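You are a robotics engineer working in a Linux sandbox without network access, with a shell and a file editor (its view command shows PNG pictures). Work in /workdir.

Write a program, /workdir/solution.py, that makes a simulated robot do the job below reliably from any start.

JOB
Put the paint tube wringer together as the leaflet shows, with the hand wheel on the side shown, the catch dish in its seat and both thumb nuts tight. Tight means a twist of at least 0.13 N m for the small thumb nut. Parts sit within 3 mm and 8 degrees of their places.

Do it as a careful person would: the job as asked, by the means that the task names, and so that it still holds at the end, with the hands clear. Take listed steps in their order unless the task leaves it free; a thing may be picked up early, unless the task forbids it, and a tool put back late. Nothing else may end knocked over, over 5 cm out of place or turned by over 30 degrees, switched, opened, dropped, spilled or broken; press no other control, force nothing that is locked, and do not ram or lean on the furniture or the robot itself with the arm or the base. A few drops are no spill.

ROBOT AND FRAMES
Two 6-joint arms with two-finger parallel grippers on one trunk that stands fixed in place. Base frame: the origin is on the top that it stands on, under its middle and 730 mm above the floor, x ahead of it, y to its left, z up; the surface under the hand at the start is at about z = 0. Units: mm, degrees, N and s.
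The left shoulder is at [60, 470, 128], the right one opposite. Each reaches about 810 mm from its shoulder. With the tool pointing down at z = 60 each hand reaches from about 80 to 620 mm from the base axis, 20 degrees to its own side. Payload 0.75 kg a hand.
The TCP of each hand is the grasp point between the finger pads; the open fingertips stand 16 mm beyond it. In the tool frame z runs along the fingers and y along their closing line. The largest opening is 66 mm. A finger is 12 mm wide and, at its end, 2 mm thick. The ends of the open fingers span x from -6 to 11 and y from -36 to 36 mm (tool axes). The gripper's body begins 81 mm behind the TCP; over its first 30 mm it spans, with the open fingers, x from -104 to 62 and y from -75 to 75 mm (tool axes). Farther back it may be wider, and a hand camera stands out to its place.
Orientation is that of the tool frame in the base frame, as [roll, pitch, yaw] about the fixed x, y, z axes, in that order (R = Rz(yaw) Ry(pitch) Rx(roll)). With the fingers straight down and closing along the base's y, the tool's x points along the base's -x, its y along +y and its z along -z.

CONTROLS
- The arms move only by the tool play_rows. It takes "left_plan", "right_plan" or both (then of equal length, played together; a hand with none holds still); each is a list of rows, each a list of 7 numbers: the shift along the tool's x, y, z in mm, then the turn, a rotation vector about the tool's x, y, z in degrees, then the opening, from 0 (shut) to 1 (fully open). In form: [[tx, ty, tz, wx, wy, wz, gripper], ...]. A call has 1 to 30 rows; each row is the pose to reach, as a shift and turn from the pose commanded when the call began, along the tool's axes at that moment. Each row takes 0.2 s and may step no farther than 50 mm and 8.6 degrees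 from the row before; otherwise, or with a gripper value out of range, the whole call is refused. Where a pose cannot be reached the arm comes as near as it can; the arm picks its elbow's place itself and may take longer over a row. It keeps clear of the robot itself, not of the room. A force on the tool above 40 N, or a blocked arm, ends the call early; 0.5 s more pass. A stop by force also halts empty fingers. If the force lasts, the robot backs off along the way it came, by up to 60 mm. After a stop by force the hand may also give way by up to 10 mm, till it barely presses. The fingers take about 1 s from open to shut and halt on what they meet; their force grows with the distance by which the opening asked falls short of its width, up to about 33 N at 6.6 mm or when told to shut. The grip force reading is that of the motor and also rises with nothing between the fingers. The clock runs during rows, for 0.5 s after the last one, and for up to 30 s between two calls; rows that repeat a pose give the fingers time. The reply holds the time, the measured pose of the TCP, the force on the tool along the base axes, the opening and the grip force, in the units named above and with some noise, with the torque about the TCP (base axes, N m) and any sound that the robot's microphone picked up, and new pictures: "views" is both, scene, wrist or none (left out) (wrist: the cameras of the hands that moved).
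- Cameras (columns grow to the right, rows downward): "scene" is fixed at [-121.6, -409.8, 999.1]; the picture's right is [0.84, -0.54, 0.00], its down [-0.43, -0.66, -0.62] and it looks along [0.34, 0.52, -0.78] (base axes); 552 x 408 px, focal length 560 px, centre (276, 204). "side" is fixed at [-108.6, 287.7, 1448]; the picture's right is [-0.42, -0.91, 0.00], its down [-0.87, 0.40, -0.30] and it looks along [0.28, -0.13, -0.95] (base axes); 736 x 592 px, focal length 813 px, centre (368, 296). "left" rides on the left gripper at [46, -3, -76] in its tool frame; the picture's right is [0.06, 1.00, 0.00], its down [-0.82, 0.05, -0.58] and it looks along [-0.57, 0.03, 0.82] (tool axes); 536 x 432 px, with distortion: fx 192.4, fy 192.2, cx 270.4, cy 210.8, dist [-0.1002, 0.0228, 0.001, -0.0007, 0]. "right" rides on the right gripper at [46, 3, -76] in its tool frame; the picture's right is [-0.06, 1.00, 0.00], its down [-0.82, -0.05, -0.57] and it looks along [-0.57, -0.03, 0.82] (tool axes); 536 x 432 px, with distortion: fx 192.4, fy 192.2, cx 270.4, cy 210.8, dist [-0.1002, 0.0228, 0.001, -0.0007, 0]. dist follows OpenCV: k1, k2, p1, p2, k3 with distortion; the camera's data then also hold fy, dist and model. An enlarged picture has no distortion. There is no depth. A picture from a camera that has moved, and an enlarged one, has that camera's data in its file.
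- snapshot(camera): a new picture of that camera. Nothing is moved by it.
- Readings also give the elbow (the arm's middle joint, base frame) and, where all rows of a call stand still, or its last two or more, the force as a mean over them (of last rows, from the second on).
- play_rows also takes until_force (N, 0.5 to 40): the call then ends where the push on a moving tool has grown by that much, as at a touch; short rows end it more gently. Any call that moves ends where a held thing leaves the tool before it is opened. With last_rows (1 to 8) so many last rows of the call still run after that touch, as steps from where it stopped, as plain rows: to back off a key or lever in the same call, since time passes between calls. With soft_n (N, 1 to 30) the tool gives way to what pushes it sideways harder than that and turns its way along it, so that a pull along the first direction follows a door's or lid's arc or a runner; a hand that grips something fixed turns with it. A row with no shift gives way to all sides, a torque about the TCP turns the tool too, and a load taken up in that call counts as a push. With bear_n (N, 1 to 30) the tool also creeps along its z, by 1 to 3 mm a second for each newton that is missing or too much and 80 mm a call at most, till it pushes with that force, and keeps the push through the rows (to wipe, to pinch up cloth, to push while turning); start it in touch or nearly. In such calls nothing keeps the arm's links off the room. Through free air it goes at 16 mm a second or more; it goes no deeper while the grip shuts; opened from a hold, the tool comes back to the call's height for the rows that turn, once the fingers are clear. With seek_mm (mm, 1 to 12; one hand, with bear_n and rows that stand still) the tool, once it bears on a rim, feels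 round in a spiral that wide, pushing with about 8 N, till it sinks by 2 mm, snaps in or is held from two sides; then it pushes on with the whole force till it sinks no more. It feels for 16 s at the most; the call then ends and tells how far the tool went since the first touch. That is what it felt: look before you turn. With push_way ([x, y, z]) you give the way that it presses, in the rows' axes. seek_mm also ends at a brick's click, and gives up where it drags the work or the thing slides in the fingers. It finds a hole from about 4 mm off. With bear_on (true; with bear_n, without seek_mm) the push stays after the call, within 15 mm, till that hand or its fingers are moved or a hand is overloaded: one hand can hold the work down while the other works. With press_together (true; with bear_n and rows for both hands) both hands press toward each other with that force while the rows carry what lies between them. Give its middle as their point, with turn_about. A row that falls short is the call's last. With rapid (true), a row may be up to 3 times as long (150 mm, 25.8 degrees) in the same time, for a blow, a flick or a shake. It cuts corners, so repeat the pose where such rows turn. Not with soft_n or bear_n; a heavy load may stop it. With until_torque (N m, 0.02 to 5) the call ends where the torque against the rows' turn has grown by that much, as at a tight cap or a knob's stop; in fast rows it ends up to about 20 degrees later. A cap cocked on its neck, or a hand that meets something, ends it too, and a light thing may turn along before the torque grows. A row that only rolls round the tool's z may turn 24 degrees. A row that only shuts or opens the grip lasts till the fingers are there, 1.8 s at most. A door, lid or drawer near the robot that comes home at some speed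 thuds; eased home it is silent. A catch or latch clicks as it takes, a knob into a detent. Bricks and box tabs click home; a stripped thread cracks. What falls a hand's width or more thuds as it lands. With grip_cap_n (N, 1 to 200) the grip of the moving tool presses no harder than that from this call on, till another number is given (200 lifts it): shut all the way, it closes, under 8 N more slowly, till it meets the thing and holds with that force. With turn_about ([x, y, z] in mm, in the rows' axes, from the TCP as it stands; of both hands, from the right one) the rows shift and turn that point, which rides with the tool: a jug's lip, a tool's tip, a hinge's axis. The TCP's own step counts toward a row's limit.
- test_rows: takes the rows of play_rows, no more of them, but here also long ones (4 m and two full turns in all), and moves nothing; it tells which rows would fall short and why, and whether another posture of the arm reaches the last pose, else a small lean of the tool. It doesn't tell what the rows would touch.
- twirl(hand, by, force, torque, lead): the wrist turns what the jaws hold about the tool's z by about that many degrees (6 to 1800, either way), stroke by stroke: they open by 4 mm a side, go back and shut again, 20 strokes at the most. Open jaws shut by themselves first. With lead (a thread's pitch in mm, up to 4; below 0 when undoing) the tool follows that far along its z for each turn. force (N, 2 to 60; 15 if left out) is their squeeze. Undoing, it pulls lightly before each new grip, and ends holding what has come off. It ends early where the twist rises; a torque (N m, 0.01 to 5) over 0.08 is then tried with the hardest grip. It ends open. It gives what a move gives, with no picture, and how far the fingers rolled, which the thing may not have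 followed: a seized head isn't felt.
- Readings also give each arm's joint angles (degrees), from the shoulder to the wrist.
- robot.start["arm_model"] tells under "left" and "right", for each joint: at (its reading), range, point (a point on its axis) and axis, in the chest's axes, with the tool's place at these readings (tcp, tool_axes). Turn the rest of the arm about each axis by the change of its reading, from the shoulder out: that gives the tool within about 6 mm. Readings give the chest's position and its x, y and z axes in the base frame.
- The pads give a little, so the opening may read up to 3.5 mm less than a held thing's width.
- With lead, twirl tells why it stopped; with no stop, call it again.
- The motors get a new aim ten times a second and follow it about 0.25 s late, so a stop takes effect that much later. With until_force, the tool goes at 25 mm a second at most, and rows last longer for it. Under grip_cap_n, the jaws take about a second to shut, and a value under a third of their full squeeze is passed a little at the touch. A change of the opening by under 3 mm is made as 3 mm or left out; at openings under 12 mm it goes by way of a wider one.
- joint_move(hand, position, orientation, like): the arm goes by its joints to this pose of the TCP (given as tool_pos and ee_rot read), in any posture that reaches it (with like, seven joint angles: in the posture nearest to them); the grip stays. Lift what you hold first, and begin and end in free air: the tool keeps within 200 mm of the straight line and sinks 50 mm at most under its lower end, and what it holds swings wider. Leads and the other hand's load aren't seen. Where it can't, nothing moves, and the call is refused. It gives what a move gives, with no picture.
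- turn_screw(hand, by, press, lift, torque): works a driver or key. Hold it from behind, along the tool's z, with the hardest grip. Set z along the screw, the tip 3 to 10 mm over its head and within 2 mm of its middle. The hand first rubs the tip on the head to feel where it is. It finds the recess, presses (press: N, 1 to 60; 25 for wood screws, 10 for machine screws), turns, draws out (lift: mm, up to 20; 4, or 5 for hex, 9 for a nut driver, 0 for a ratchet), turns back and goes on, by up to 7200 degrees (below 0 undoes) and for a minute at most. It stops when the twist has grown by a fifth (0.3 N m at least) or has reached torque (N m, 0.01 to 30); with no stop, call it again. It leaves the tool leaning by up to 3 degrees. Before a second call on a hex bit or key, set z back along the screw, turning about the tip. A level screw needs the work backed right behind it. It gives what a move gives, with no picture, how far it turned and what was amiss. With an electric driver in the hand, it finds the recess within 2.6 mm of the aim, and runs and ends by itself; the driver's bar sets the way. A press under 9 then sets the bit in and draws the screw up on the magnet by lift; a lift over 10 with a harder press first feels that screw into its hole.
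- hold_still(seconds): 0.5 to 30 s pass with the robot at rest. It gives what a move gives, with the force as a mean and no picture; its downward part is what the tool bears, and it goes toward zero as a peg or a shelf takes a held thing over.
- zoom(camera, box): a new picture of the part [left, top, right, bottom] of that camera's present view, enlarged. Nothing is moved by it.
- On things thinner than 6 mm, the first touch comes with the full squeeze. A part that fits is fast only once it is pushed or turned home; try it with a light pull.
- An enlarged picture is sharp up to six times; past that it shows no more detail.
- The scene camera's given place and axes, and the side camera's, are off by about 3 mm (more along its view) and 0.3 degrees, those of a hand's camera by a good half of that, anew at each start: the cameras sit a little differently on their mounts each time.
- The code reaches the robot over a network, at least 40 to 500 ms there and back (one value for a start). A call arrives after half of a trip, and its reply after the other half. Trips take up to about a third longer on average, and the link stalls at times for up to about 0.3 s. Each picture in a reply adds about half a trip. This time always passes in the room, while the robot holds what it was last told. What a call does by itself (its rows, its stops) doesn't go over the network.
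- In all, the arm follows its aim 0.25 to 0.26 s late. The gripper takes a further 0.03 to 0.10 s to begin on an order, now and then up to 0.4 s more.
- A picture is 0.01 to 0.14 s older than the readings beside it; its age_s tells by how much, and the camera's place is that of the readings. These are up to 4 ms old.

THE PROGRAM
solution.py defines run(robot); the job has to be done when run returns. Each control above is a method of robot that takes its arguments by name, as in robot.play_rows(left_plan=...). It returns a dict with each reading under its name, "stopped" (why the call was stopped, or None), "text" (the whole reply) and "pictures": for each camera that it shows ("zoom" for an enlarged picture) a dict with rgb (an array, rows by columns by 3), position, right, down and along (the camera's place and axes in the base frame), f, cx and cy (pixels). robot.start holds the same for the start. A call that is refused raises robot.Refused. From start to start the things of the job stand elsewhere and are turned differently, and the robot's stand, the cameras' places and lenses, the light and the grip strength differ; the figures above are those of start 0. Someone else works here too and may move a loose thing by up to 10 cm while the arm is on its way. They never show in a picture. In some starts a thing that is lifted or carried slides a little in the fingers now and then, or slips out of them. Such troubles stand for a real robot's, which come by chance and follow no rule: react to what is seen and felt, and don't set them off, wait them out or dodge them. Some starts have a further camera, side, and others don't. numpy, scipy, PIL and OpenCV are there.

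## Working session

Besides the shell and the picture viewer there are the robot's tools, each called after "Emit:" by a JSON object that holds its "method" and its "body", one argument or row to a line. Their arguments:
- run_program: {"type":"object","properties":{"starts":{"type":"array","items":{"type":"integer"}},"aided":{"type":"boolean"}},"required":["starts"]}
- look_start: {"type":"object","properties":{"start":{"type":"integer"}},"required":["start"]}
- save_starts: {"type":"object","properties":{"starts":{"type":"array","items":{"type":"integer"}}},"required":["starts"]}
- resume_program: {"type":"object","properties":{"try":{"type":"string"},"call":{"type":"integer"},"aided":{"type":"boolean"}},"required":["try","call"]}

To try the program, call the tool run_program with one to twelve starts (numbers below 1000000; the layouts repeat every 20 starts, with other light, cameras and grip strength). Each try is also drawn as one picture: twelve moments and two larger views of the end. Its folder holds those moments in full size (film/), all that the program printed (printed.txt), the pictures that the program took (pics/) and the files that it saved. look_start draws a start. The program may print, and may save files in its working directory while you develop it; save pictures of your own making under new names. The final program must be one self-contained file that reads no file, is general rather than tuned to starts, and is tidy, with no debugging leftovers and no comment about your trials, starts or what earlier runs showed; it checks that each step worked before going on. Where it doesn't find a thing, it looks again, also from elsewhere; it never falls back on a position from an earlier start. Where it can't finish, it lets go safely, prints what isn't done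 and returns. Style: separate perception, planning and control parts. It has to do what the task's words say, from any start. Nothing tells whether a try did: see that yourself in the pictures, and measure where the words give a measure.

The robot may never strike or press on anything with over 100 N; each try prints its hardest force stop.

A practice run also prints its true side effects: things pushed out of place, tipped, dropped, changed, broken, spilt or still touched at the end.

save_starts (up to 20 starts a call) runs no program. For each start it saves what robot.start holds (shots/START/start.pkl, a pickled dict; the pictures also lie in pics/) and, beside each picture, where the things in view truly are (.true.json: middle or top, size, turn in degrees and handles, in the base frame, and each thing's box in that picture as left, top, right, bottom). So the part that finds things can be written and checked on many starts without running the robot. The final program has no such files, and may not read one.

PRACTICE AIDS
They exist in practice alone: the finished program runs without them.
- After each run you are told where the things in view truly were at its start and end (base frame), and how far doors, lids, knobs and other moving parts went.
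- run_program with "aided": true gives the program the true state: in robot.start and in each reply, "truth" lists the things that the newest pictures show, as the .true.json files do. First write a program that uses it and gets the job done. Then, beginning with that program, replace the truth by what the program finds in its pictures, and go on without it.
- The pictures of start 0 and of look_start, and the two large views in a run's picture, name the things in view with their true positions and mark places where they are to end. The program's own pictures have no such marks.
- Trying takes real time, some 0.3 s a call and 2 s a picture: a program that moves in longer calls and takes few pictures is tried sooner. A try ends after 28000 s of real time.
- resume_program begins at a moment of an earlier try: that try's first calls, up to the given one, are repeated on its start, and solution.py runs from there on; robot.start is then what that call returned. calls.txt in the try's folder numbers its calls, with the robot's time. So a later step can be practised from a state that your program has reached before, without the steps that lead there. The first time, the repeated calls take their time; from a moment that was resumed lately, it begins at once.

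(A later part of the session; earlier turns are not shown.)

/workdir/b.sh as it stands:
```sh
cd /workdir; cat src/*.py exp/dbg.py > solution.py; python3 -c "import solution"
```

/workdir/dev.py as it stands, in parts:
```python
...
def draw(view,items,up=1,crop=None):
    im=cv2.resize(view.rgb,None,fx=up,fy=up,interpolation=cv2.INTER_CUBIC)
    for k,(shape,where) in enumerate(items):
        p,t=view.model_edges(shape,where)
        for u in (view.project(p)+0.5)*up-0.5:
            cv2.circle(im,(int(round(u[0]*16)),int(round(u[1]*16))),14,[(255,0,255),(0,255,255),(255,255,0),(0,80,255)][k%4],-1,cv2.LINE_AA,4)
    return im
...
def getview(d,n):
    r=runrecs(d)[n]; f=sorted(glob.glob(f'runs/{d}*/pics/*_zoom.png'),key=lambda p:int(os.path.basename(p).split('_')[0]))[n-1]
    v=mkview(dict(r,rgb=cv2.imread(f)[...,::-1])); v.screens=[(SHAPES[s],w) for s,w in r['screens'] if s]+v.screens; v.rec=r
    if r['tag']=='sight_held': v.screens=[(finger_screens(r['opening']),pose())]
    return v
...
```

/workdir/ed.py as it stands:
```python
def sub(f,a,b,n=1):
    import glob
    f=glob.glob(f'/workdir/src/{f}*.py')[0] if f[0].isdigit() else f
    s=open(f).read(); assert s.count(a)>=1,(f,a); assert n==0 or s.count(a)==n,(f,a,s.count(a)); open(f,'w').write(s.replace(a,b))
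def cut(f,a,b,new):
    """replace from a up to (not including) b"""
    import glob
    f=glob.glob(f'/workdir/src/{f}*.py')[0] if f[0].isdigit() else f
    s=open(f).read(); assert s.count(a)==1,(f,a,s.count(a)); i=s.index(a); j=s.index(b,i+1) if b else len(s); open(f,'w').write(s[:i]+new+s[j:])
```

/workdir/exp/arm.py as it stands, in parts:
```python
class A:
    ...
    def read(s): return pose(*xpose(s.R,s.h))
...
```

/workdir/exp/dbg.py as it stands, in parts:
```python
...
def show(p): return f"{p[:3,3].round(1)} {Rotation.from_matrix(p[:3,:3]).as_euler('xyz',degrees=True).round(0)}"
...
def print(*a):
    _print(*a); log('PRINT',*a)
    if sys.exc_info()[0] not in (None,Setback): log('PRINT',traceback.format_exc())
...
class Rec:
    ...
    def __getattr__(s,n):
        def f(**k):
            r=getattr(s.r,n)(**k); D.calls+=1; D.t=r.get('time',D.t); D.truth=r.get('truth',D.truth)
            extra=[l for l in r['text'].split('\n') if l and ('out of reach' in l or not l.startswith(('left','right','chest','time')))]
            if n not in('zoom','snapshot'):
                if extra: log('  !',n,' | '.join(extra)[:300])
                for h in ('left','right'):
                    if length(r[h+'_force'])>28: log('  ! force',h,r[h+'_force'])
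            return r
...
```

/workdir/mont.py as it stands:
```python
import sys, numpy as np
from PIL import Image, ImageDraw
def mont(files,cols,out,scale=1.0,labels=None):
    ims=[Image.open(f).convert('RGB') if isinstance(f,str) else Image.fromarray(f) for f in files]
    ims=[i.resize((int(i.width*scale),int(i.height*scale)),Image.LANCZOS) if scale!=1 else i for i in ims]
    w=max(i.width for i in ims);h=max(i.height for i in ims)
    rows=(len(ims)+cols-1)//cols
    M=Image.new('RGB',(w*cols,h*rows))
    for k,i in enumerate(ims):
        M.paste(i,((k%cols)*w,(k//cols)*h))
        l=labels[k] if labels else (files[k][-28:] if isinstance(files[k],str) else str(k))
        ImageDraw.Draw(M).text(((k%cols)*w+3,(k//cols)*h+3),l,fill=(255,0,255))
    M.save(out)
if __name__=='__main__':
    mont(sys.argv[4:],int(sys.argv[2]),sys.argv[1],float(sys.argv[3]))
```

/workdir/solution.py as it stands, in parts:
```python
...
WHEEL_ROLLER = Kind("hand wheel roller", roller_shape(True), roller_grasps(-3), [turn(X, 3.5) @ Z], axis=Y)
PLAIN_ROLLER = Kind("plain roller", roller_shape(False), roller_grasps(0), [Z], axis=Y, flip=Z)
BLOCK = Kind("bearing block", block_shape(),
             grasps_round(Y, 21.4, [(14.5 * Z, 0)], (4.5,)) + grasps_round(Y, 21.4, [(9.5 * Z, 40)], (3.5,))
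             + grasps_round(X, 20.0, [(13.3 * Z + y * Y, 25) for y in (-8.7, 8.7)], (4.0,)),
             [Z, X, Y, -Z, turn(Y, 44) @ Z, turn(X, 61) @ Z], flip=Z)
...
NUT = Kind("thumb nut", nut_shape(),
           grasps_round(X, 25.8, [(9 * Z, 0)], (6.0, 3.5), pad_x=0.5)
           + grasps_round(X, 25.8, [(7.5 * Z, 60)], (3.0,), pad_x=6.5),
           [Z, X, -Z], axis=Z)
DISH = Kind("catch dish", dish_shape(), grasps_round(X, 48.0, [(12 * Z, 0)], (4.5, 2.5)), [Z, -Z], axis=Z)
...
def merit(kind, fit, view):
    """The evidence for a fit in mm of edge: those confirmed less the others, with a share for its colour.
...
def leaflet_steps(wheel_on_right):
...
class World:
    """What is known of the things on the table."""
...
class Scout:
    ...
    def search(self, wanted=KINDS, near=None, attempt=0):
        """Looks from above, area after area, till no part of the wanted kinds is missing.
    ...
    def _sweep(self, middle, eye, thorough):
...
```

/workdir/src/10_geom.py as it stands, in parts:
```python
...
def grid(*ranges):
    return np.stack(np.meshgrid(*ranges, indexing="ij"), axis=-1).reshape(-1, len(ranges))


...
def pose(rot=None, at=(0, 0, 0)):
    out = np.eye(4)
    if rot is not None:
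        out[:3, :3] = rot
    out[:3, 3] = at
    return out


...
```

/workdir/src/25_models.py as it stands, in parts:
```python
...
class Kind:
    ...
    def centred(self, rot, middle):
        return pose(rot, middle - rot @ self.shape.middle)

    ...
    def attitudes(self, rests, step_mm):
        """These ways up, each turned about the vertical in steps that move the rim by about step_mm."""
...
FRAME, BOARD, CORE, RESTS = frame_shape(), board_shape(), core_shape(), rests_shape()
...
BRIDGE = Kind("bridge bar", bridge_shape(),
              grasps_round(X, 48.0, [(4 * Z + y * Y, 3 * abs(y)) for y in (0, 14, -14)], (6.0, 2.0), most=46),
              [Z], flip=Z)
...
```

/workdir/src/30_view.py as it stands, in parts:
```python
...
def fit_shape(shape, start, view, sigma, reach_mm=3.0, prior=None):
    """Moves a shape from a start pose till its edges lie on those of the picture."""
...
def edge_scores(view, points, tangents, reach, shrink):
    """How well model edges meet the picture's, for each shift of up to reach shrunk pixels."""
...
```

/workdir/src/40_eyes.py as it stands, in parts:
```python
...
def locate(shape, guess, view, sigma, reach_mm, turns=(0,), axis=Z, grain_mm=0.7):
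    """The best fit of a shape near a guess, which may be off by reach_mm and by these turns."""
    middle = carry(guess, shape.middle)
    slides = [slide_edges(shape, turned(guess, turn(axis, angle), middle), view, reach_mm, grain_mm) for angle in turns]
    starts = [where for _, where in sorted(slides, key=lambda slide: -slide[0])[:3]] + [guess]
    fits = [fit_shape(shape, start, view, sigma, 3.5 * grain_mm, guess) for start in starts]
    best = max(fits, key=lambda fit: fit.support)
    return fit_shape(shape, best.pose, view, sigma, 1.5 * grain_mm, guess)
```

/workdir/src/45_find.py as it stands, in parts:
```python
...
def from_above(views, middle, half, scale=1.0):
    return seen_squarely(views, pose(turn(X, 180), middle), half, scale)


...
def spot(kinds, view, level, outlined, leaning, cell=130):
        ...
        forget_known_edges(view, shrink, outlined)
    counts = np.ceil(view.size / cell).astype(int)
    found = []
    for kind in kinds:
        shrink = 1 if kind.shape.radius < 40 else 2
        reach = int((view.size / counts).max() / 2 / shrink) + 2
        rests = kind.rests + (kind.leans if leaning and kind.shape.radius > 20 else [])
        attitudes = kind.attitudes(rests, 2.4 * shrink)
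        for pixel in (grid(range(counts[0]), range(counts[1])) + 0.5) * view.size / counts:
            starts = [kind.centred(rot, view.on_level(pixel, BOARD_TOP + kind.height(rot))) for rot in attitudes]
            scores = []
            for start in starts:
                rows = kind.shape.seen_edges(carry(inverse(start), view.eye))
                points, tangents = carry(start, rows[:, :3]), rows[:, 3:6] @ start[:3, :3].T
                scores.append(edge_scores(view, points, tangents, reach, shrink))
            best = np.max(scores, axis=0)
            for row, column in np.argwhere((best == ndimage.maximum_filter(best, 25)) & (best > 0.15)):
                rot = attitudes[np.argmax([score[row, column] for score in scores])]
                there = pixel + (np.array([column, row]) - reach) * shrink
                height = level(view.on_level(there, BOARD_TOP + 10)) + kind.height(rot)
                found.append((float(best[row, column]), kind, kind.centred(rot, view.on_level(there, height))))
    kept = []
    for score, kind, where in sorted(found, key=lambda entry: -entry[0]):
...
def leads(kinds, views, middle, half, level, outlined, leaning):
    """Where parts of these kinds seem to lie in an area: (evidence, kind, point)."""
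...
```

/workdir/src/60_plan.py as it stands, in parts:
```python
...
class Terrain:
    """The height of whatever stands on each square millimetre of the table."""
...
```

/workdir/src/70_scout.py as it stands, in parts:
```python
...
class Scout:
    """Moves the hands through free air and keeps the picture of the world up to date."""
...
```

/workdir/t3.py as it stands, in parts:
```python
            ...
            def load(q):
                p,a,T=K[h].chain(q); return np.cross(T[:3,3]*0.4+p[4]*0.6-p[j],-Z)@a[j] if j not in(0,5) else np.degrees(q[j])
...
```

```bash
cd /workdir && python3 - <<'E'
from ed import sub,cut
sub('40','''    fits = [fit_shape(shape, start, view, sigma, 3.5 * grain_mm, guess) for start in starts]
    best = max(fits, key=lambda fit: fit.support)
    return fit_shape(shape, best.pose, view, sigma, 1.5 * grain_mm, guess)''','''
    def best_fit(poses, grains):
        fits = [fit_shape(shape, start, view, sigma, grains * grain_mm, guess) for start in poses]
        return max(fits, key=lambda fit: fit.support)

    best = best_fit(starts, 3.5)
    if best.support < 0.7:       # a strong edge nearby may have drawn the model off its own
        narrow = best_fit(starts, 1.5)
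        best = narrow if narrow.support > best.support + 0.08 else best
    return best_fit([best.pose], 1.5)''')
sub('exp/dbg.py',"('left','right','chest','time')","('left','right','chest','time','head')")
E
python3 t34.py 031_start122 | tail -3; sh b.sh; grep -c "head pan" runs/031_start126/log.txt; grep "head pan" runs/031_start126/log.txt | awk '{print $(NF-1),$NF}' | sort | uniq -c
```

```text
bridge 2 [0.87 0.87] [0.83 0.83]
nut 6 [0.81 0.81] [0.74 0.74]
dish 3 [0.82 0.82] [0.77 0.77]
532
    532 [5.6, 50.8]
```

Emit:
{"method": "run_program", "body": {
  "starts": [130,131,132,133,134,135,136,137,138,139]
}}

```text
start 130: the program ran to its end; ended at 1333 s after 798 calls; force stops 0; side effects: none; picture: runs/033_start130/film.png
truly, at the start (base frame, mm): hand wheel roller middle [223.0, 146.0, 22.0], turned -175.0 degrees; plain roller middle [385.0, 160.0, 30.0], turned -90.0 degrees; bearing block middle [329.0, 203.0, 22.0], turned -159.0 degrees; bearing block middle [214.0, 61.0, 22.0], turned -138.0 degrees; bridge bar middle [385.0, -240.0, 26.0], turned -90.0 degrees; catch dish middle [336.0, -388.0, 21.0], turned 92.0 degrees; small thumb nut middle [213.0, -128.0, 19.0], turned -58.0 degrees; small thumb nut middle [206.0, -358.0, 19.0], turned -29.0 degrees; wringer frame middle [334.0, -45.0, 56.0], turned -90.0 degrees; tube wringer board middle [340.0, -45.0, 15.0], turned -90.0 degrees; tube wringer leaflet middle [610.0, -111.0, 133.0], turned -88.0 degrees
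truly, at the end (base frame, mm): hand wheel roller middle [360.0, -55.0, 36.0], turned -90.0 degrees; plain roller middle [360.0, -45.0, 56.0], turned -90.0 degrees; bearing block middle [360.0, 0.0, 69.0], turned 90.0 degrees; bearing block middle [360.0, -90.0, 69.0], turned 90.0 degrees; bridge bar middle [360.0, -45.0, 84.0], turned -89.0 degrees; catch dish middle [302.0, -46.0, 28.0], turned 65.0 degrees; small thumb nut middle [375.0, -1.0, 95.0], turned -147.0 degrees; small thumb nut middle [344.0, -91.0, 95.0], turned -38.0 degrees; wringer frame middle [334.0, -46.0, 56.0], turned -90.0 degrees
bridge bar: the right arm stopped in row 11 (right hand): the held thing left the tool; the commanded pose is now the measured one
bridge bar: no grasp brings the bridge bar to its place
bridge bar: it is nowhere to be seen
catch dish: the right arm stopped in row 8 (right hand): the held thing left the tool; the commanded pose is now the measured one
The wringer is together and both nuts are tight.

start 131: the program ran to its end; ended at 1123 s after 739 calls; force stops 0; side effects: none; picture: runs/033_start131/film.png
truly, at the start (base frame, mm): hand wheel roller middle [453.0, 334.0, 25.0], turned -83.0 degrees; plain roller middle [384.0, 160.0, 30.0], turned -90.0 degrees; bearing block middle [345.0, 348.0, 22.0], turned -16.0 degrees; bearing block middle [344.0, 238.0, 22.0], turned -159.0 degrees; bridge bar middle [385.0, -240.0, 26.0], turned -90.0 degrees; catch dish middle [238.0, -406.0, 21.0], turned -24.0 degrees; small thumb nut middle [318.0, -320.0, 19.0], turned -124.0 degrees; small thumb nut middle [236.0, -188.0, 19.0], turned 179.0 degrees; wringer frame middle [334.0, -45.0, 56.0], turned -90.0 degrees; tube wringer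 board middle [340.0, -45.0, 15.0], turned -90.0 degrees; tube wringer leaflet middle [605.0, -42.0, 133.0], turned -91.0 degrees
truly, at the end (base frame, mm): hand wheel roller middle [357.0, -45.0, 36.0], turned -85.0 degrees; plain roller middle [357.0, -36.0, 56.0], turned -85.0 degrees; bearing block middle [352.0, 8.0, 69.0], turned 95.0 degrees; bearing block middle [360.0, -81.0, 69.0], turned 95.0 degrees; bridge bar middle [356.0, -35.0, 84.0], turned -85.0 degrees; catch dish middle [300.0, -40.0, 28.0], turned -42.0 degrees; small thumb nut middle [344.0, -82.0, 95.0], turned -120.0 degrees; small thumb nut middle [368.0, 11.0, 95.0], turned 156.0 degrees
bearing block: the left arm stopped in row 6 (left hand): the held thing left the tool; the commanded pose is now the measured one
bearing block: the left arm stopped in row 7 (left hand): the held thing left the tool; the commanded pose is now the measured one
bearing block: the bearing block is not where it was
The wringer is together and both nuts are tight.

start 132: the program ran to its end; ended at 1181 s after 663 calls; force stops 0; side effects: none; picture: runs/033_start132/film.png
truly, at the start (base frame, mm): hand wheel roller middle [231.0, 139.0, 25.0], turned 86.0 degrees; plain roller middle [385.0, 260.0, 30.0], turned -90.0 degrees; bearing block middle [218.0, 260.0, 22.0], turned 137.0 degrees; bearing block middle [324.0, 273.0, 22.0], turned -54.0 degrees; bridge bar middle [385.0, -140.0, 26.0], turned -90.0 degrees; catch dish middle [261.0, -41.0, 21.0], turned -179.0 degrees; small thumb nut middle [191.0, -31.0, 10.0], turned -56.0 degrees; small thumb nut middle [308.0, -346.0, 19.0], turned 46.0 degrees; wringer frame middle [334.0, 55.0, 56.0], turned -90.0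 degrees; tube wringer board middle [340.0, 55.0, 15.0], turned -90.0 degrees; tube wringer leaflet middle [607.0, 88.0, 133.0], turned -90.0 degrees
truly, at the end (base frame, mm): hand wheel roller middle [354.0, 48.0, 36.0], turned -95.0 degrees; plain roller middle [354.0, 58.0, 56.0], turned -95.0 degrees; bearing block middle [351.0, 12.0, 69.0], turned -95.0 degrees; bearing block middle [359.0, 102.0, 69.0], turned -95.0 degrees; bridge bar middle [356.0, 58.0, 84.0], turned -95.0 degrees; catch dish middle [299.0, 62.0, 28.0], turned -114.0 degrees; small thumb nut middle [375.0, 101.0, 95.0], turned -106.0 degrees; small thumb nut middle [335.0, 14.0, 95.0], turned 54.0 degrees; wringer frame middle [329.0, 60.0, 56.0], turned -95.0 degrees
bearing block: the left arm stopped in row 11 (left hand): the held thing left the tool; the commanded pose is now the measured one
The wringer is together and both nuts are tight.

start 133: the program ran to its end; ended at 1172 s after 613 calls; force stops 0; side effects: none; picture: runs/033_start133/film.png
truly, at the start (base frame, mm): hand wheel roller middle [180.0, 352.0, 18.0], turned 2.0 degrees; plain roller middle [385.0, 310.0, 30.0], turned -90.0 degrees; bearing block middle [233.0, 279.0, 22.0], turned -98.0 degrees; bearing block middle [452.0, 388.0, 22.0], turned 116.0 degrees; bridge bar middle [385.0, -90.0, 26.0], turned -90.0 degrees; catch dish middle [216.0, 142.0, 21.0], turned 66.0 degrees; small thumb nut middle [262.0, -145.0, 19.0], turned 12.0 degrees; small thumb nut middle [263.0, -269.0, 19.0], turned 145.0 degrees; wringer frame middle [334.0, 105.0, 56.0], turned -90.0 degrees; tube wringer board middle [340.0, 105.0, 15.0], turned -90.0 degrees; tube wringer leaflet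 middle [611.0, 84.0, 133.0], turned -89.0 degrees
truly, at the end (base frame, mm): hand wheel roller middle [360.0, 98.0, 36.0], turned -90.0 degrees; plain roller middle [359.0, 106.0, 56.0], turned -90.0 degrees; bearing block middle [360.0, 62.0, 69.0], turned -89.0 degrees; bearing block middle [359.0, 151.0, 69.0], turned 91.0 degrees; bridge bar middle [359.0, 106.0, 84.0], turned -89.0 degrees; catch dish middle [303.0, 105.0, 28.0], turned 126.0 degrees; small thumb nut middle [375.0, 151.0, 95.0], turned 10.0 degrees; small thumb nut middle [344.0, 61.0, 95.0], turned -83.0 degrees; wringer frame middle [334.0, 106.0, 56.0], turned -90.0 degrees; tube wringer board middle [340.0, 105.0, 15.0], turned -90.0 degrees
bridge bar: the left arm stopped in row 10 (left hand): the held thing left the tool; the commanded pose is now the measured one
The wringer is together and both nuts are tight.

start 134: the program ran to its end; ended at 945 s after 656 calls; force stops 0; side effects: none; picture: runs/033_start134/film.png
truly, at the start (base frame, mm): hand wheel roller middle [427.0, 412.0, 25.0], turned -66.0 degrees; plain roller middle [385.0, 260.0, 30.0], turned -90.0 degrees; bearing block middle [243.0, 179.0, 22.0], turned 53.0 degrees; bearing block middle [316.0, 467.0, 22.0], turned 154.0 degrees; bridge bar middle [385.0, -140.0, 26.0], turned -90.0 degrees; catch dish middle [306.0, -245.0, 21.0], turned 119.0 degrees; small thumb nut middle [399.0, -353.0, 19.0], turned 103.0 degrees; small thumb nut middle [209.0, -176.0, 19.0], turned -142.0 degrees; wringer frame middle [334.0, 55.0, 56.0], turned -90.0 degrees; tube wringer board middle [340.0, 55.0, 15.0], turned -90.0 degrees; tube wringer leaflet middle [609.0, 76.0, 133.0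], turned -92.0 degrees
truly, at the end (base frame, mm): hand wheel roller middle [358.0, 48.0, 36.0], turned -92.0 degrees; plain roller middle [357.0, 56.0, 56.0], turned -92.0 degrees; bearing block middle [356.0, 11.0, 69.0], turned 88.0 degrees; bearing block middle [360.0, 101.0, 69.0], turned 88.0 degrees; bridge bar middle [358.0, 57.0, 84.0], turned -92.0 degrees; catch dish middle [301.0, 57.0, 28.0], turned 107.0 degrees; small thumb nut middle [340.0, 12.0, 95.0], turned 104.0 degrees; small thumb nut middle [375.0, 100.0, 95.0], turned 5.0 degrees; wringer frame middle [332.0, 57.0, 56.0], turned -92.0 degrees; tube wringer board middle [340.0, 55.0, 15.0], turned -90.0 degrees
thumb nut: the thumb nut is not where it was
The wringer is together and both nuts are tight.

start 135: the program ran to its end; ended at 1200 s after 637 calls; force stops 0; side effects: none; picture: runs/033_start135/film.png
truly, at the start (base frame, mm): hand wheel roller middle [96.0, 197.0, 13.0], turned 88.0 degrees; plain roller middle [385.0, 360.0, 30.0], turned -90.0 degrees; bearing block middle [311.0, 518.0, 22.0], turned -84.0 degrees; bearing block middle [392.0, 540.0, 22.0], turned -14.0 degrees; bridge bar middle [385.0, -40.0, 26.0], turned -90.0 degrees; catch dish middle [211.0, 283.0, 21.0], turned -39.0 degrees; small thumb nut middle [365.0, -225.0, 19.0], turned 117.0 degrees; small thumb nut middle [241.0, 27.0, 19.0], turned 168.0 degrees; wringer frame middle [334.0, 155.0, 56.0], turned -90.0 degrees; tube wringer board middle [340.0, 155.0, 15.0], turned -90.0 degrees; tube wringer leaflet middle [602.0, 104.0, 133.0], turned -91.0 degrees
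truly, at the end (base frame, mm): hand wheel roller middle [358.0, 148.0, 36.0], turned -88.0 degrees; plain roller middle [358.0, 158.0, 56.0], turned -88.0 degrees; bearing block middle [360.0, 113.0, 69.0], turned -88.0 degrees; bearing block middle [358.0, 203.0, 69.0], turned -88.0 degrees; bridge bar middle [359.0, 157.0, 84.0], turned -88.0 degrees; catch dish middle [301.0, 157.0, 29.0], turned 12.0 degrees; small thumb nut middle [344.0, 112.0, 95.0], turned -41.0 degrees; small thumb nut middle [373.0, 203.0, 95.0], turned 171.0 degrees; wringer frame middle [333.0, 157.0, 56.0], turned -88.0 degrees; tube wringer board middle [340.0, 155.0, 15.0], turned -90.0 degrees
bearing block: the left arm stopped in row 10 (left hand): the held thing left the tool; the commanded pose is now the measured one
bearing block: the bearing block is not where it was
The wringer is together and both nuts are tight.

start 136: the program ran to its end; ended at 961 s after 672 calls; force stops 0; side effects: none; picture: runs/033_start136/film.png
truly, at the start (base frame, mm): hand wheel roller middle [124.0, 270.0, 13.0], turned -130.0 degrees; plain roller middle [384.0, 210.0, 30.0], turned -90.0 degrees; bearing block middle [263.0, 110.0, 22.0], turned -27.0 degrees; bearing block middle [213.0, 67.0, 22.0], turned -131.0 degrees; bridge bar middle [385.0, -190.0, 26.0], turned -90.0 degrees; catch dish middle [365.0, -377.0, 21.0], turned -97.0 degrees; small thumb nut middle [229.0, -275.0, 19.0], turned 51.0 degrees; small thumb nut middle [241.0, -347.0, 19.0], turned -53.0 degrees; wringer frame middle [334.0, 5.0, 56.0], turned -90.0 degrees; tube wringer board middle [340.0, 5.0, 15.0], turned -90.0 degrees; tube wringer leaflet middle [603.0, 41.0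, 133.0], turned -93.0 degrees
truly, at the end (base frame, mm): hand wheel roller middle [359.0, 0.0, 36.0], turned -88.0 degrees; plain roller middle [360.0, 8.0, 56.0], turned -88.0 degrees; bearing block middle [358.0, 52.0, 69.0], turned 92.0 degrees; bearing block middle [361.0, -37.0, 69.0], turned -88.0 degrees; bridge bar middle [359.0, 7.0, 84.0], turned -89.0 degrees; catch dish middle [302.0, 5.0, 29.0], turned -116.0 degrees; small thumb nut middle [373.0, 53.0, 95.0], turned -124.0 degrees; small thumb nut middle [344.0, -38.0, 95.0], turned -55.0 degrees
The wringer is together and both nuts are tight.

start 137: the program ran to its end; ended at 1062 s after 595 calls; force stops 0; side effects: none; picture: runs/033_start137/film.png
truly, at the start (base frame, mm): hand wheel roller middle [151.0, 119.0, 16.0], turned 144.0 degrees; plain roller middle [384.0, 360.0, 30.0], turned -90.0 degrees; bearing block middle [307.0, 337.0, 22.0], turned 149.0 degrees; bearing block middle [463.0, 489.0, 22.0], turned 116.0 degrees; bridge bar middle [385.0, -40.0, 26.0], turned -90.0 degrees; catch dish middle [233.0, -160.0, 21.0], turned 103.0 degrees; small thumb nut middle [462.0, -119.0, 19.0], turned 12.0 degrees; small thumb nut middle [219.0, -4.0, 19.0], turned -70.0 degrees; wringer frame middle [334.0, 155.0, 56.0], turned -90.0 degrees; tube wringer board middle [340.0, 155.0, 15.0], turned -90.0 degrees; tube wringer leaflet middle [611.0, 182.0, 133.0], turned -89.0 degrees
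truly, at the end (base frame, mm): hand wheel roller middle [360.0, 146.0, 36.0], turned -90.0 degrees; plain roller middle [359.0, 155.0, 56.0], turned -90.0 degrees; bearing block middle [360.0, 110.0, 69.0], turned 90.0 degrees; bearing block middle [360.0, 200.0, 69.0], turned 90.0 degrees; bridge bar middle [360.0, 155.0, 84.0], turned -89.0 degrees; catch dish middle [304.0, 155.0, 28.0], turned 173.0 degrees; small thumb nut middle [344.0, 110.0, 95.0], turned -124.0 degrees; small thumb nut middle [376.0, 200.0, 95.0], turned -55.0 degrees; wringer frame middle [334.0, 155.0, 56.0], turned -90.0 degrees; tube wringer board middle [340.0, 155.0, 15.0], turned -90.0 degrees; tube wringer leaflet middle [611.0, 182.0, 133.0], turned -89.0 degrees
thumb nut: the thumb nut is not where it was
The wringer is together and both nuts are tight.

start 138: the program ran to its end; ended at 1048 s after 690 calls; force stops 0; side effects: none; picture: runs/033_start138/film.png
truly, at the start (base frame, mm): hand wheel roller middle [130.0, 328.0, 13.0], turned -121.0 degrees; plain roller middle [384.0, 260.0, 30.0], turned -90.0 degrees; bearing block middle [419.0, 404.0, 22.0], turned -121.0 degrees; bearing block middle [299.0, 166.0, 22.0], turned 18.0 degrees; bridge bar middle [385.0, -140.0, 26.0], turned -90.0 degrees; catch dish middle [223.0, -222.0, 21.0], turned 169.0 degrees; small thumb nut middle [292.0, -348.0, 19.0], turned -71.0 degrees; small thumb nut middle [225.0, -39.0, 19.0], turned 62.0 degrees; wringer frame middle [334.0, 55.0, 56.0], turned -90.0 degrees; tube wringer board middle [340.0, 55.0, 15.0], turned -90.0 degrees; tube wringer leaflet middle [602.0, 65.0, 133.0], turned -92.0 degrees
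truly, at the end (base frame, mm): hand wheel roller middle [357.0, 48.0, 36.0], turned -92.0 degrees; plain roller middle [357.0, 57.0, 56.0], turned -92.0 degrees; bearing block middle [360.0, 102.0, 69.0], turned -92.0 degrees; bearing block middle [356.0, 11.0, 69.0], turned 88.0 degrees; bridge bar middle [358.0, 57.0, 84.0], turned -92.0 degrees; catch dish middle [301.0, 59.0, 28.0], turned 147.0 degrees; small thumb nut middle [340.0, 12.0, 95.0], turned -67.0 degrees; small thumb nut middle [375.0, 101.0, 95.0], turned 66.0 degrees; wringer frame middle [331.0, 58.0, 56.0], turned -92.0 degrees
bearing block: the left arm stopped in row 10 (left hand): the held thing left the tool; the commanded pose is now the measured one
thumb nut: the left arm stopped in row 7 (left hand): the held thing left the tool; the commanded pose is now the measured one
The wringer is together and both nuts are tight.

start 139: the program ran to its end; ended at 1022 s after 634 calls; force stops 0; side effects: none; picture: runs/033_start139/film.png
truly, at the start (base frame, mm): hand wheel roller middle [249.0, 261.0, 25.0], turned 146.0 degrees; plain roller middle [384.0, 260.0, 30.0], turned -90.0 degrees; bearing block middle [235.0, 145.0, 22.0], turned -24.0 degrees; bearing block middle [478.0, 387.0, 22.0], turned -21.0 degrees; bridge bar middle [385.0, -140.0, 26.0], turned -90.0 degrees; catch dish middle [259.0, -163.0, 21.0], turned -22.0 degrees; small thumb nut middle [191.0, -174.0, 10.0], turned 102.0 degrees; small thumb nut middle [340.0, -340.0, 19.0], turned -74.0 degrees; wringer frame middle [334.0, 55.0, 56.0], turned -90.0 degrees; tube wringer board middle [340.0, 55.0, 15.0], turned -90.0 degrees; tube wringer leaflet middle [598.0, 48.0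, 133.0], turned -91.0 degrees
truly, at the end (base frame, mm): hand wheel roller middle [360.0, 47.0, 36.0], turned -89.0 degrees; plain roller middle [359.0, 57.0, 56.0], turned -89.0 degrees; bearing block middle [360.0, 11.0, 69.0], turned -89.0 degrees; bearing block middle [358.0, 102.0, 69.0], turned -89.0 degrees; bridge bar middle [360.0, 58.0, 84.0], turned -89.0 degrees; catch dish middle [303.0, 56.0, 28.0], turned -68.0 degrees; small thumb nut middle [374.0, 102.0, 95.0], turned -4.0 degrees; small thumb nut middle [344.0, 12.0, 95.0], turned -62.0 degrees; wringer frame middle [333.0, 57.0, 56.0], turned -89.0 degrees
The wringer is together and both nuts are tight.
```

```bash
cd /workdir; awk '/PRINT bridge bar: the right arm stopped/{p=1} p{print} /DONE bridge/{exit}' runs/033_start130/log.txt | grep -E "rec|leads|==|PRINT|sight_loose|sight_held|shut" | cut -c1-175
```

```text
 234   462 PRINT bridge bar: the right arm stopped in row 11 (right hand): the held thing left the tool; the commanded pose is now the measured one
 249   482   leads 82 [ 362. -100.   12.] 4 bridge-5@394,-149 bridge-62@320,-52 bridge-119@532,-93 bridge-130@535,-153 1.1s
 254   487   leads 86 [ 338. -267.   12.] 1 bridge-103@440,-150 1.2s
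 259   492   leads 90 [ 150. -220.   12.] 3 bridge-75@-27,-210 bridge-76@260,-40 bridge-166@102,-329 1.1s
 265   502   leads 94 [338. 173.  12.] 1 bridge-121@382,397 1.0s
 271   510   leads 98 [ 480. -400.   12.] 2 bridge15@539,-269 bridge-16@389,-153 1.0s
 273   516    rec 102 bridge bar  [ 539. -269.    1.] [ 0. 14. 40. 66.] -> [ 539.4 -269.4    4. ] [ 2. -1.  2.] 0.93 w0.75 m36 0.5s
 273   516 PRINT bridge bar: no grasp brings the bridge bar to its place
 287   536   leads 106 [ 539. -269.   12.] 16 bridge-1@388,-287 bridge-44@362,-374 bridge-50@359,-179 bridge-67@427,-180 bridge-69@364,-417 bridge-82@501,-222 bridge-95@643,-4
 289   570    rec 110 bridge bar  [ 388. -287.   68.] [12.] -> [ 377.8 -293.7   15.9] [-0.  3. 94.] 0.01 w0.00 m-212 0.2s
 289   570    rec 110 bridge bar L [ 388. -287.   68.] [12.] -> [ 387.6 -268.    65.4] [  97.   -0. -180.] 0.53 w0.33 m-39 7.5s
 294   581   leads 111 [ 480. -400.   12.] 2 bridge-13@390,-151 bridge-118@594,-513 1.1s
 299   587   leads 115 [ 338. -267.   12.] 1 bridge-97@400,-145 1.1s
 304   592   leads 119 [ 150. -220.   12.] 0  1.1s
 309   598   leads 123 [338. 173.  12.] 0  1.0s
 315   609   leads 127 [150. 220.  12.] 1 bridge-103@9,177 1.1s
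 320   615   leads 131 [480. 400.  12.] 3 bridge-84@516,573 bridge-149@448,650 bridge-153@384,650 1.1s
 320   615 PRINT bridge bar: it is nowhere to be seen
 336   643   leads 138 [338. 173.  12.] 1 nut-30@297,121 2.2s
 342   653   leads 142 [ 338. -267.   12.] 15 dish145@332,-390 nut37@201,-361 nut28@207,-128 dish7@301,-57 nut-20@380,-25 nut-39@381,-186 nut-40@318,-382 nut-43@377,-128 2.5s
 344   660    rec 146 catch dish  [ 332. -390.   21.] [12.] -> [ 332.4 -389.9   22.4] [ 0. -0.  0.] 0.98 w0.96 m132 0.1s
 346   663    rec 147 thumb nut  [ 201. -361.   15.] [ 0. 12.] -> [ 202.9 -359.5   19.7] [ 0. -3. -0.] 0.80 w0.78 m56 2.0s
 348   669    rec 148 thumb nut  [ 207. -128.   13.] [12.] -> [ 210.6 -129.8   18.5] [ 2. -2. -0.] 0.77 w0.71 m47 1.0s
 354   678   leads 149 [150. 220.  12.] 0  1.0s
 360   687   leads 153 [ 150. -220.   12.] 1 bridge-93@-27,-205 1.1s
 366   696   leads 157 [480. 400.  12.] 0  1.1s
 372   705   leads 161 [ 480. -400.   12.] 2 bridge18@389,-147 bridge-22@537,-269 1.0s
 374   710    rec 165 bridge bar  [ 389. -147.   16.] [12.] -> [ 399.5 -149.2   24.6] [ 4. -6. -0.] 0.50 w0.16 m-82 0.2s
 374   710    rec 165 bridge bar L [ 389. -147.   16.] [12.] -> [ 392.  -151.7   33.8] [ 8. 29.  5.] 0.94 w0.92 m215 7.4s
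 374   710 == bridge bar right final=True cost 27 open 64 [ 398.8 -150.7   46.5] [151.   7. -89.] -> [357.7 -44.1  98. ] [180.   0. -90.] (0s/0.1)
 376   723      . 166 sight_loose bridge [ 0.1 -0.5  0.3] [0.4 0.7 0. ] 0.95 w0.91 n190 m164
 381   732     shut 47.4 (2s/1.4)
 383   735      . 167 sight_held bridge [-0.4 -0.  -0.6] [-0.1 -0.  -0.2] 0.92 w0.88 n172 m134
 383   735      . 167 sight_held bridge [-0.4 -0.  -0.6] [-0.2  0.  -0.2] 0.92 w0.88 n172 m134
 385   739      . 168 sight_held bridge [ 0.  -0.   0.1] [ 0.2 -0.1  0. ] 0.92 w0.89 n172 m135
 385   739      . 168 sight_held bridge [ 0.  -0.   0.1] [ 0.2 -0.1  0. ] 0.92 w0.89 n172 m135
```

```bash
cd /workdir && cat > t35.py <<'E'
from dev import *
d='033_start130'; board=pose(None,(358,-47,12)); outl=[(BOARD,board),(FRAME,board)]
for n,mid in ((82,(362,-100)),(86,(338,-267)),(90,(150,-220)),(98,(480,-400)),(106,(539,-269)),(115,(338,-267))):
    out=[]
    for th in (False,True):
        vs=[getview(d,n+i) for i in range(4)]; t=time.time()
        r=sorted(leads([BRIDGE],vs,np.array([*mid,12.]),Scout.AREA+20,Terrain(outl[:1]).under,outl,th),key=lambda l:-l[0])
        out.append(' '.join(f'{m:.0f}@{p[0]:.0f},{p[1]:.0f}' for m,k,p in r[:3])+f' {time.time()-t:.0f}s')
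    print(n,' || '.join(out))
E
python3 t35.py; python3 - <<'E'
from ed import sub,cut
sub('45','''        for pixel in (grid(range(counts[0])''','''        footprints = np.array([ConvexHull(kind.shape.hull @ rot[:2].T).volume for rot in attitudes])
        weights = (footprints / footprints[0]).clip(0, 1) ** (0.3 * leaning)      # small outlines match by chance
        for pixel in (grid(range(counts[0])''')
sub('45','''            for start in starts:
                rows''','''            for start, weight in zip(starts, weights):
                rows''')
sub('45','scores.append(edge_scores(view, points, tangents, reach, shrink))','scores.append(weight * edge_scores(view, points, tangents, reach, shrink))')
E
echo; python3 t35.py
```

```text
82 -2@394,-149 -25@355,-17 -130@535,-154 1s || -14@367,-43 -47@496,-252 -55@491,-114 50s
86 -63@398,-141 -99@440,-151 1s || -69@374,-216 -90@475,-199 -91@407,-167 50s
90 -75@-27,-210 -86@259,-44 -166@102,-329 1s || -41@215,1 -45@124,-305 -56@210,-235 50s
98 15@539,-269 -16@389,-153 1s || 19@389,-146 5@417,-198 -72@508,-221 48s
106 -15@389,-149 -63@359,-181 -113@534,-159 1s || 5@416,-175 -89@501,-117 -90@499,-150 41s
115  1s || -26@493,-139 -52@487,-87 -80@410,-158 46s
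Still running in the background as job /tmp/bash_jobs.1000/466f8fe136a8 (pid 9018).
```

```bash
sleep 45; tail -7 /tmp/bash_jobs.1000/466f8fe136a8/stdout; cat /tmp/bash_jobs.1000/466f8fe136a8/stderr | tail -3; cd /workdir; python3 - <<'E'
from dev import *
d='033_start130'
ims=[]
for n in (82,86):
    v=from_above([getview(d,n+i) for i in range(4)],np.array([390,-150,12.]),(90,110),1.6)
    ims.append(draw(v,[(BRIDGE.shape,BRIDGE.centred(Rotation.from_euler('xyz',(8,29,5),degrees=True).as_matrix(),np.array([392,-151.7,33.8])))]))
mont(ims,2,'v/a.png',1,['82','86']); print(len(BRIDGE.leans),len(BRIDGE.attitudes(BRIDGE.leans,4.8)))
E
```

```text
82 -2@394,-149 -25@355,-17 -130@535,-154 1s || 38@393,-155 -47@496,-252 -55@491,-114 49s
86 -63@398,-141 -99@440,-151 1s || 226@392,-152 -81@471,-137 -88@433,-155 49s
90 -75@-27,-210 -86@259,-44 -166@102,-329 1s || -75@96,-319 -76@253,-61 -87@233,-20 51s
98 15@539,-269 -16@389,-153 1s || 16@396,-159 -76@545,-637 -84@488,-506 50s
106 -15@389,-149 -63@359,-181 -113@534,-159 1s || -19@389,-147 -55@358,-178 -66@427,-196 50s
115  1s || 214@392,-150 -26@493,-139 -52@487,-87 49s
40 3160
```

View /workdir/v/a.png

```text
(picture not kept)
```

```bash
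cd /workdir && python3 - <<'E'
from ed import sub,cut
sub('70','middle + 400 * Z + aside, thorough=rank + 1 < attempt)','middle + 400 * Z + aside, effort=attempt - rank)')
sub('70','def _sweep(self, middle, eye, thorough):','def _sweep(self, middle, eye, effort):')
sub('70','.under, outlined, thorough)','.under, outlined, leaning=effort > 1)')
sub('70','(-30 if thorough else 14)','(-30 if effort > 0 else 14)')
sub('70','Later attempts look from other sides and follow fainter leads.','Later attempts follow fainter leads, look from other sides and reckon with leaning parts.')
sub('45','merit(kind, fit, view) > 18','merit(kind, fit, view) > LEAST_MERIT[kind]')
sub('45','''def convincing(''','''LEAST_MERIT = {WHEEL_ROLLER: 45, PLAIN_ROLLER: 18, BLOCK: 18, BRIDGE: 50, NUT: 18, DISH: 30}


def convincing(''')
E
awk 'length>120 {print FILENAME": "FNR": "length}' src/*.py; cat src/*.py > solution.py; python3 -c "import solution"; wc solution.py; grep -n -i -E "open\(|pickle|truth|debug|trial|start [0-9]|earlier|TODO|print\(" solution.py; python3 - <<'E'
import re
s=open('/workdir/solution.py').read()
print('triple blank',[s[:m.start()].count('\n') for m in re.finditer(r'\n\n\n\n',s)])
print('single blank before def',[s[:m.end()].count('\n')+1 for m in re.finditer(r'[^\n=]\n\n(def |class |# ====)',s)])
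E
grep -n -A1 "^# ====" solution.py | grep -v "====\|^--\|-$"
```

```text
  2187  12874 107503 solution.py
1929:                print(f"{subject}: {mishap}")
2176:                print(f"Clearing the hands: {mishap}")
2178:        print("Not done: " + ", ".join(left) if left else "The wringer is together and both nuts are tight.")
2186:        print(f"Giving up: {setback}")
triple blank []
single blank before def [543, 1024]
24-# Geometry
120-# Models of the things
544-# Perception: pictures, and fitting a model's edges to them
801-# Perception: finding things
1025-# Control
1310-# Planning
1642-# The job: looking round
1891-# The job: putting the wringer together
```

```bash
cd /workdir && sed -i '1i\\' src/30_view.py src/50_kin.py && cat src/*.py > solution.py && python3 - <<'E'
# dry run of a search sweep on recorded pictures, through the final file
import pickle,numpy as np,solution as S,dev
s=pickle.load(open('shots/10/start.pkl','rb'))
class R: start=s
sc=S.Scout(R); w=sc.world=S.World(S.pose(None,(358,-47,12))); w.leaflets=[S.pose(None,(500,-111,0))]
for p,st in zip(w.parts[:4],S.leaflet_steps(True)): p.place=st.place
w.parts=w.parts[:5]
seq=iter([82,83,84,85,165])
class Cam:
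    def look(s,pts,m,screens=()):
        v=dev.getview('033_start130',next(seq)); v.screens=list(screens)+v.screens[-1:]; return v
sc.aim=lambda *a,**k: Cam()
sc.search([S.BRIDGE],np.array([362,-100,60.]),1); print(dev.show(w.parts[4].pose))
E
sed -n '540,547p;1022,1030p' solution.py
```

```text
[ 390.1  -151.26   30.62] [ 8.46 28.69  4.72]
DISH = Kind("catch dish", dish_shape(), grasps_round(X, 48.0, [(12 * Z, 0)], (4.5, 2.5)), [Z, -Z], axis=Z)
KINDS = (WHEEL_ROLLER, PLAIN_ROLLER, BLOCK, BRIDGE, NUT, DISH)


# ======================================================================================
# Perception: pictures, and fitting a model's edges to them
# ======================================================================================

        votes += int(left > 3 * right + 20) - int(right > 3 * left + 20)
    return votes


# ======================================================================================
# Control
# ======================================================================================

class Kinematics:
```

```bash
cd /workdir && cat src/*.py | cmp - solution.py && md5sum solution.py && ls runs | tail -2
```

```text
4a947a6423feecc48cf6bf19fb2123e4  solution.py
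033_start138
033_start139
```

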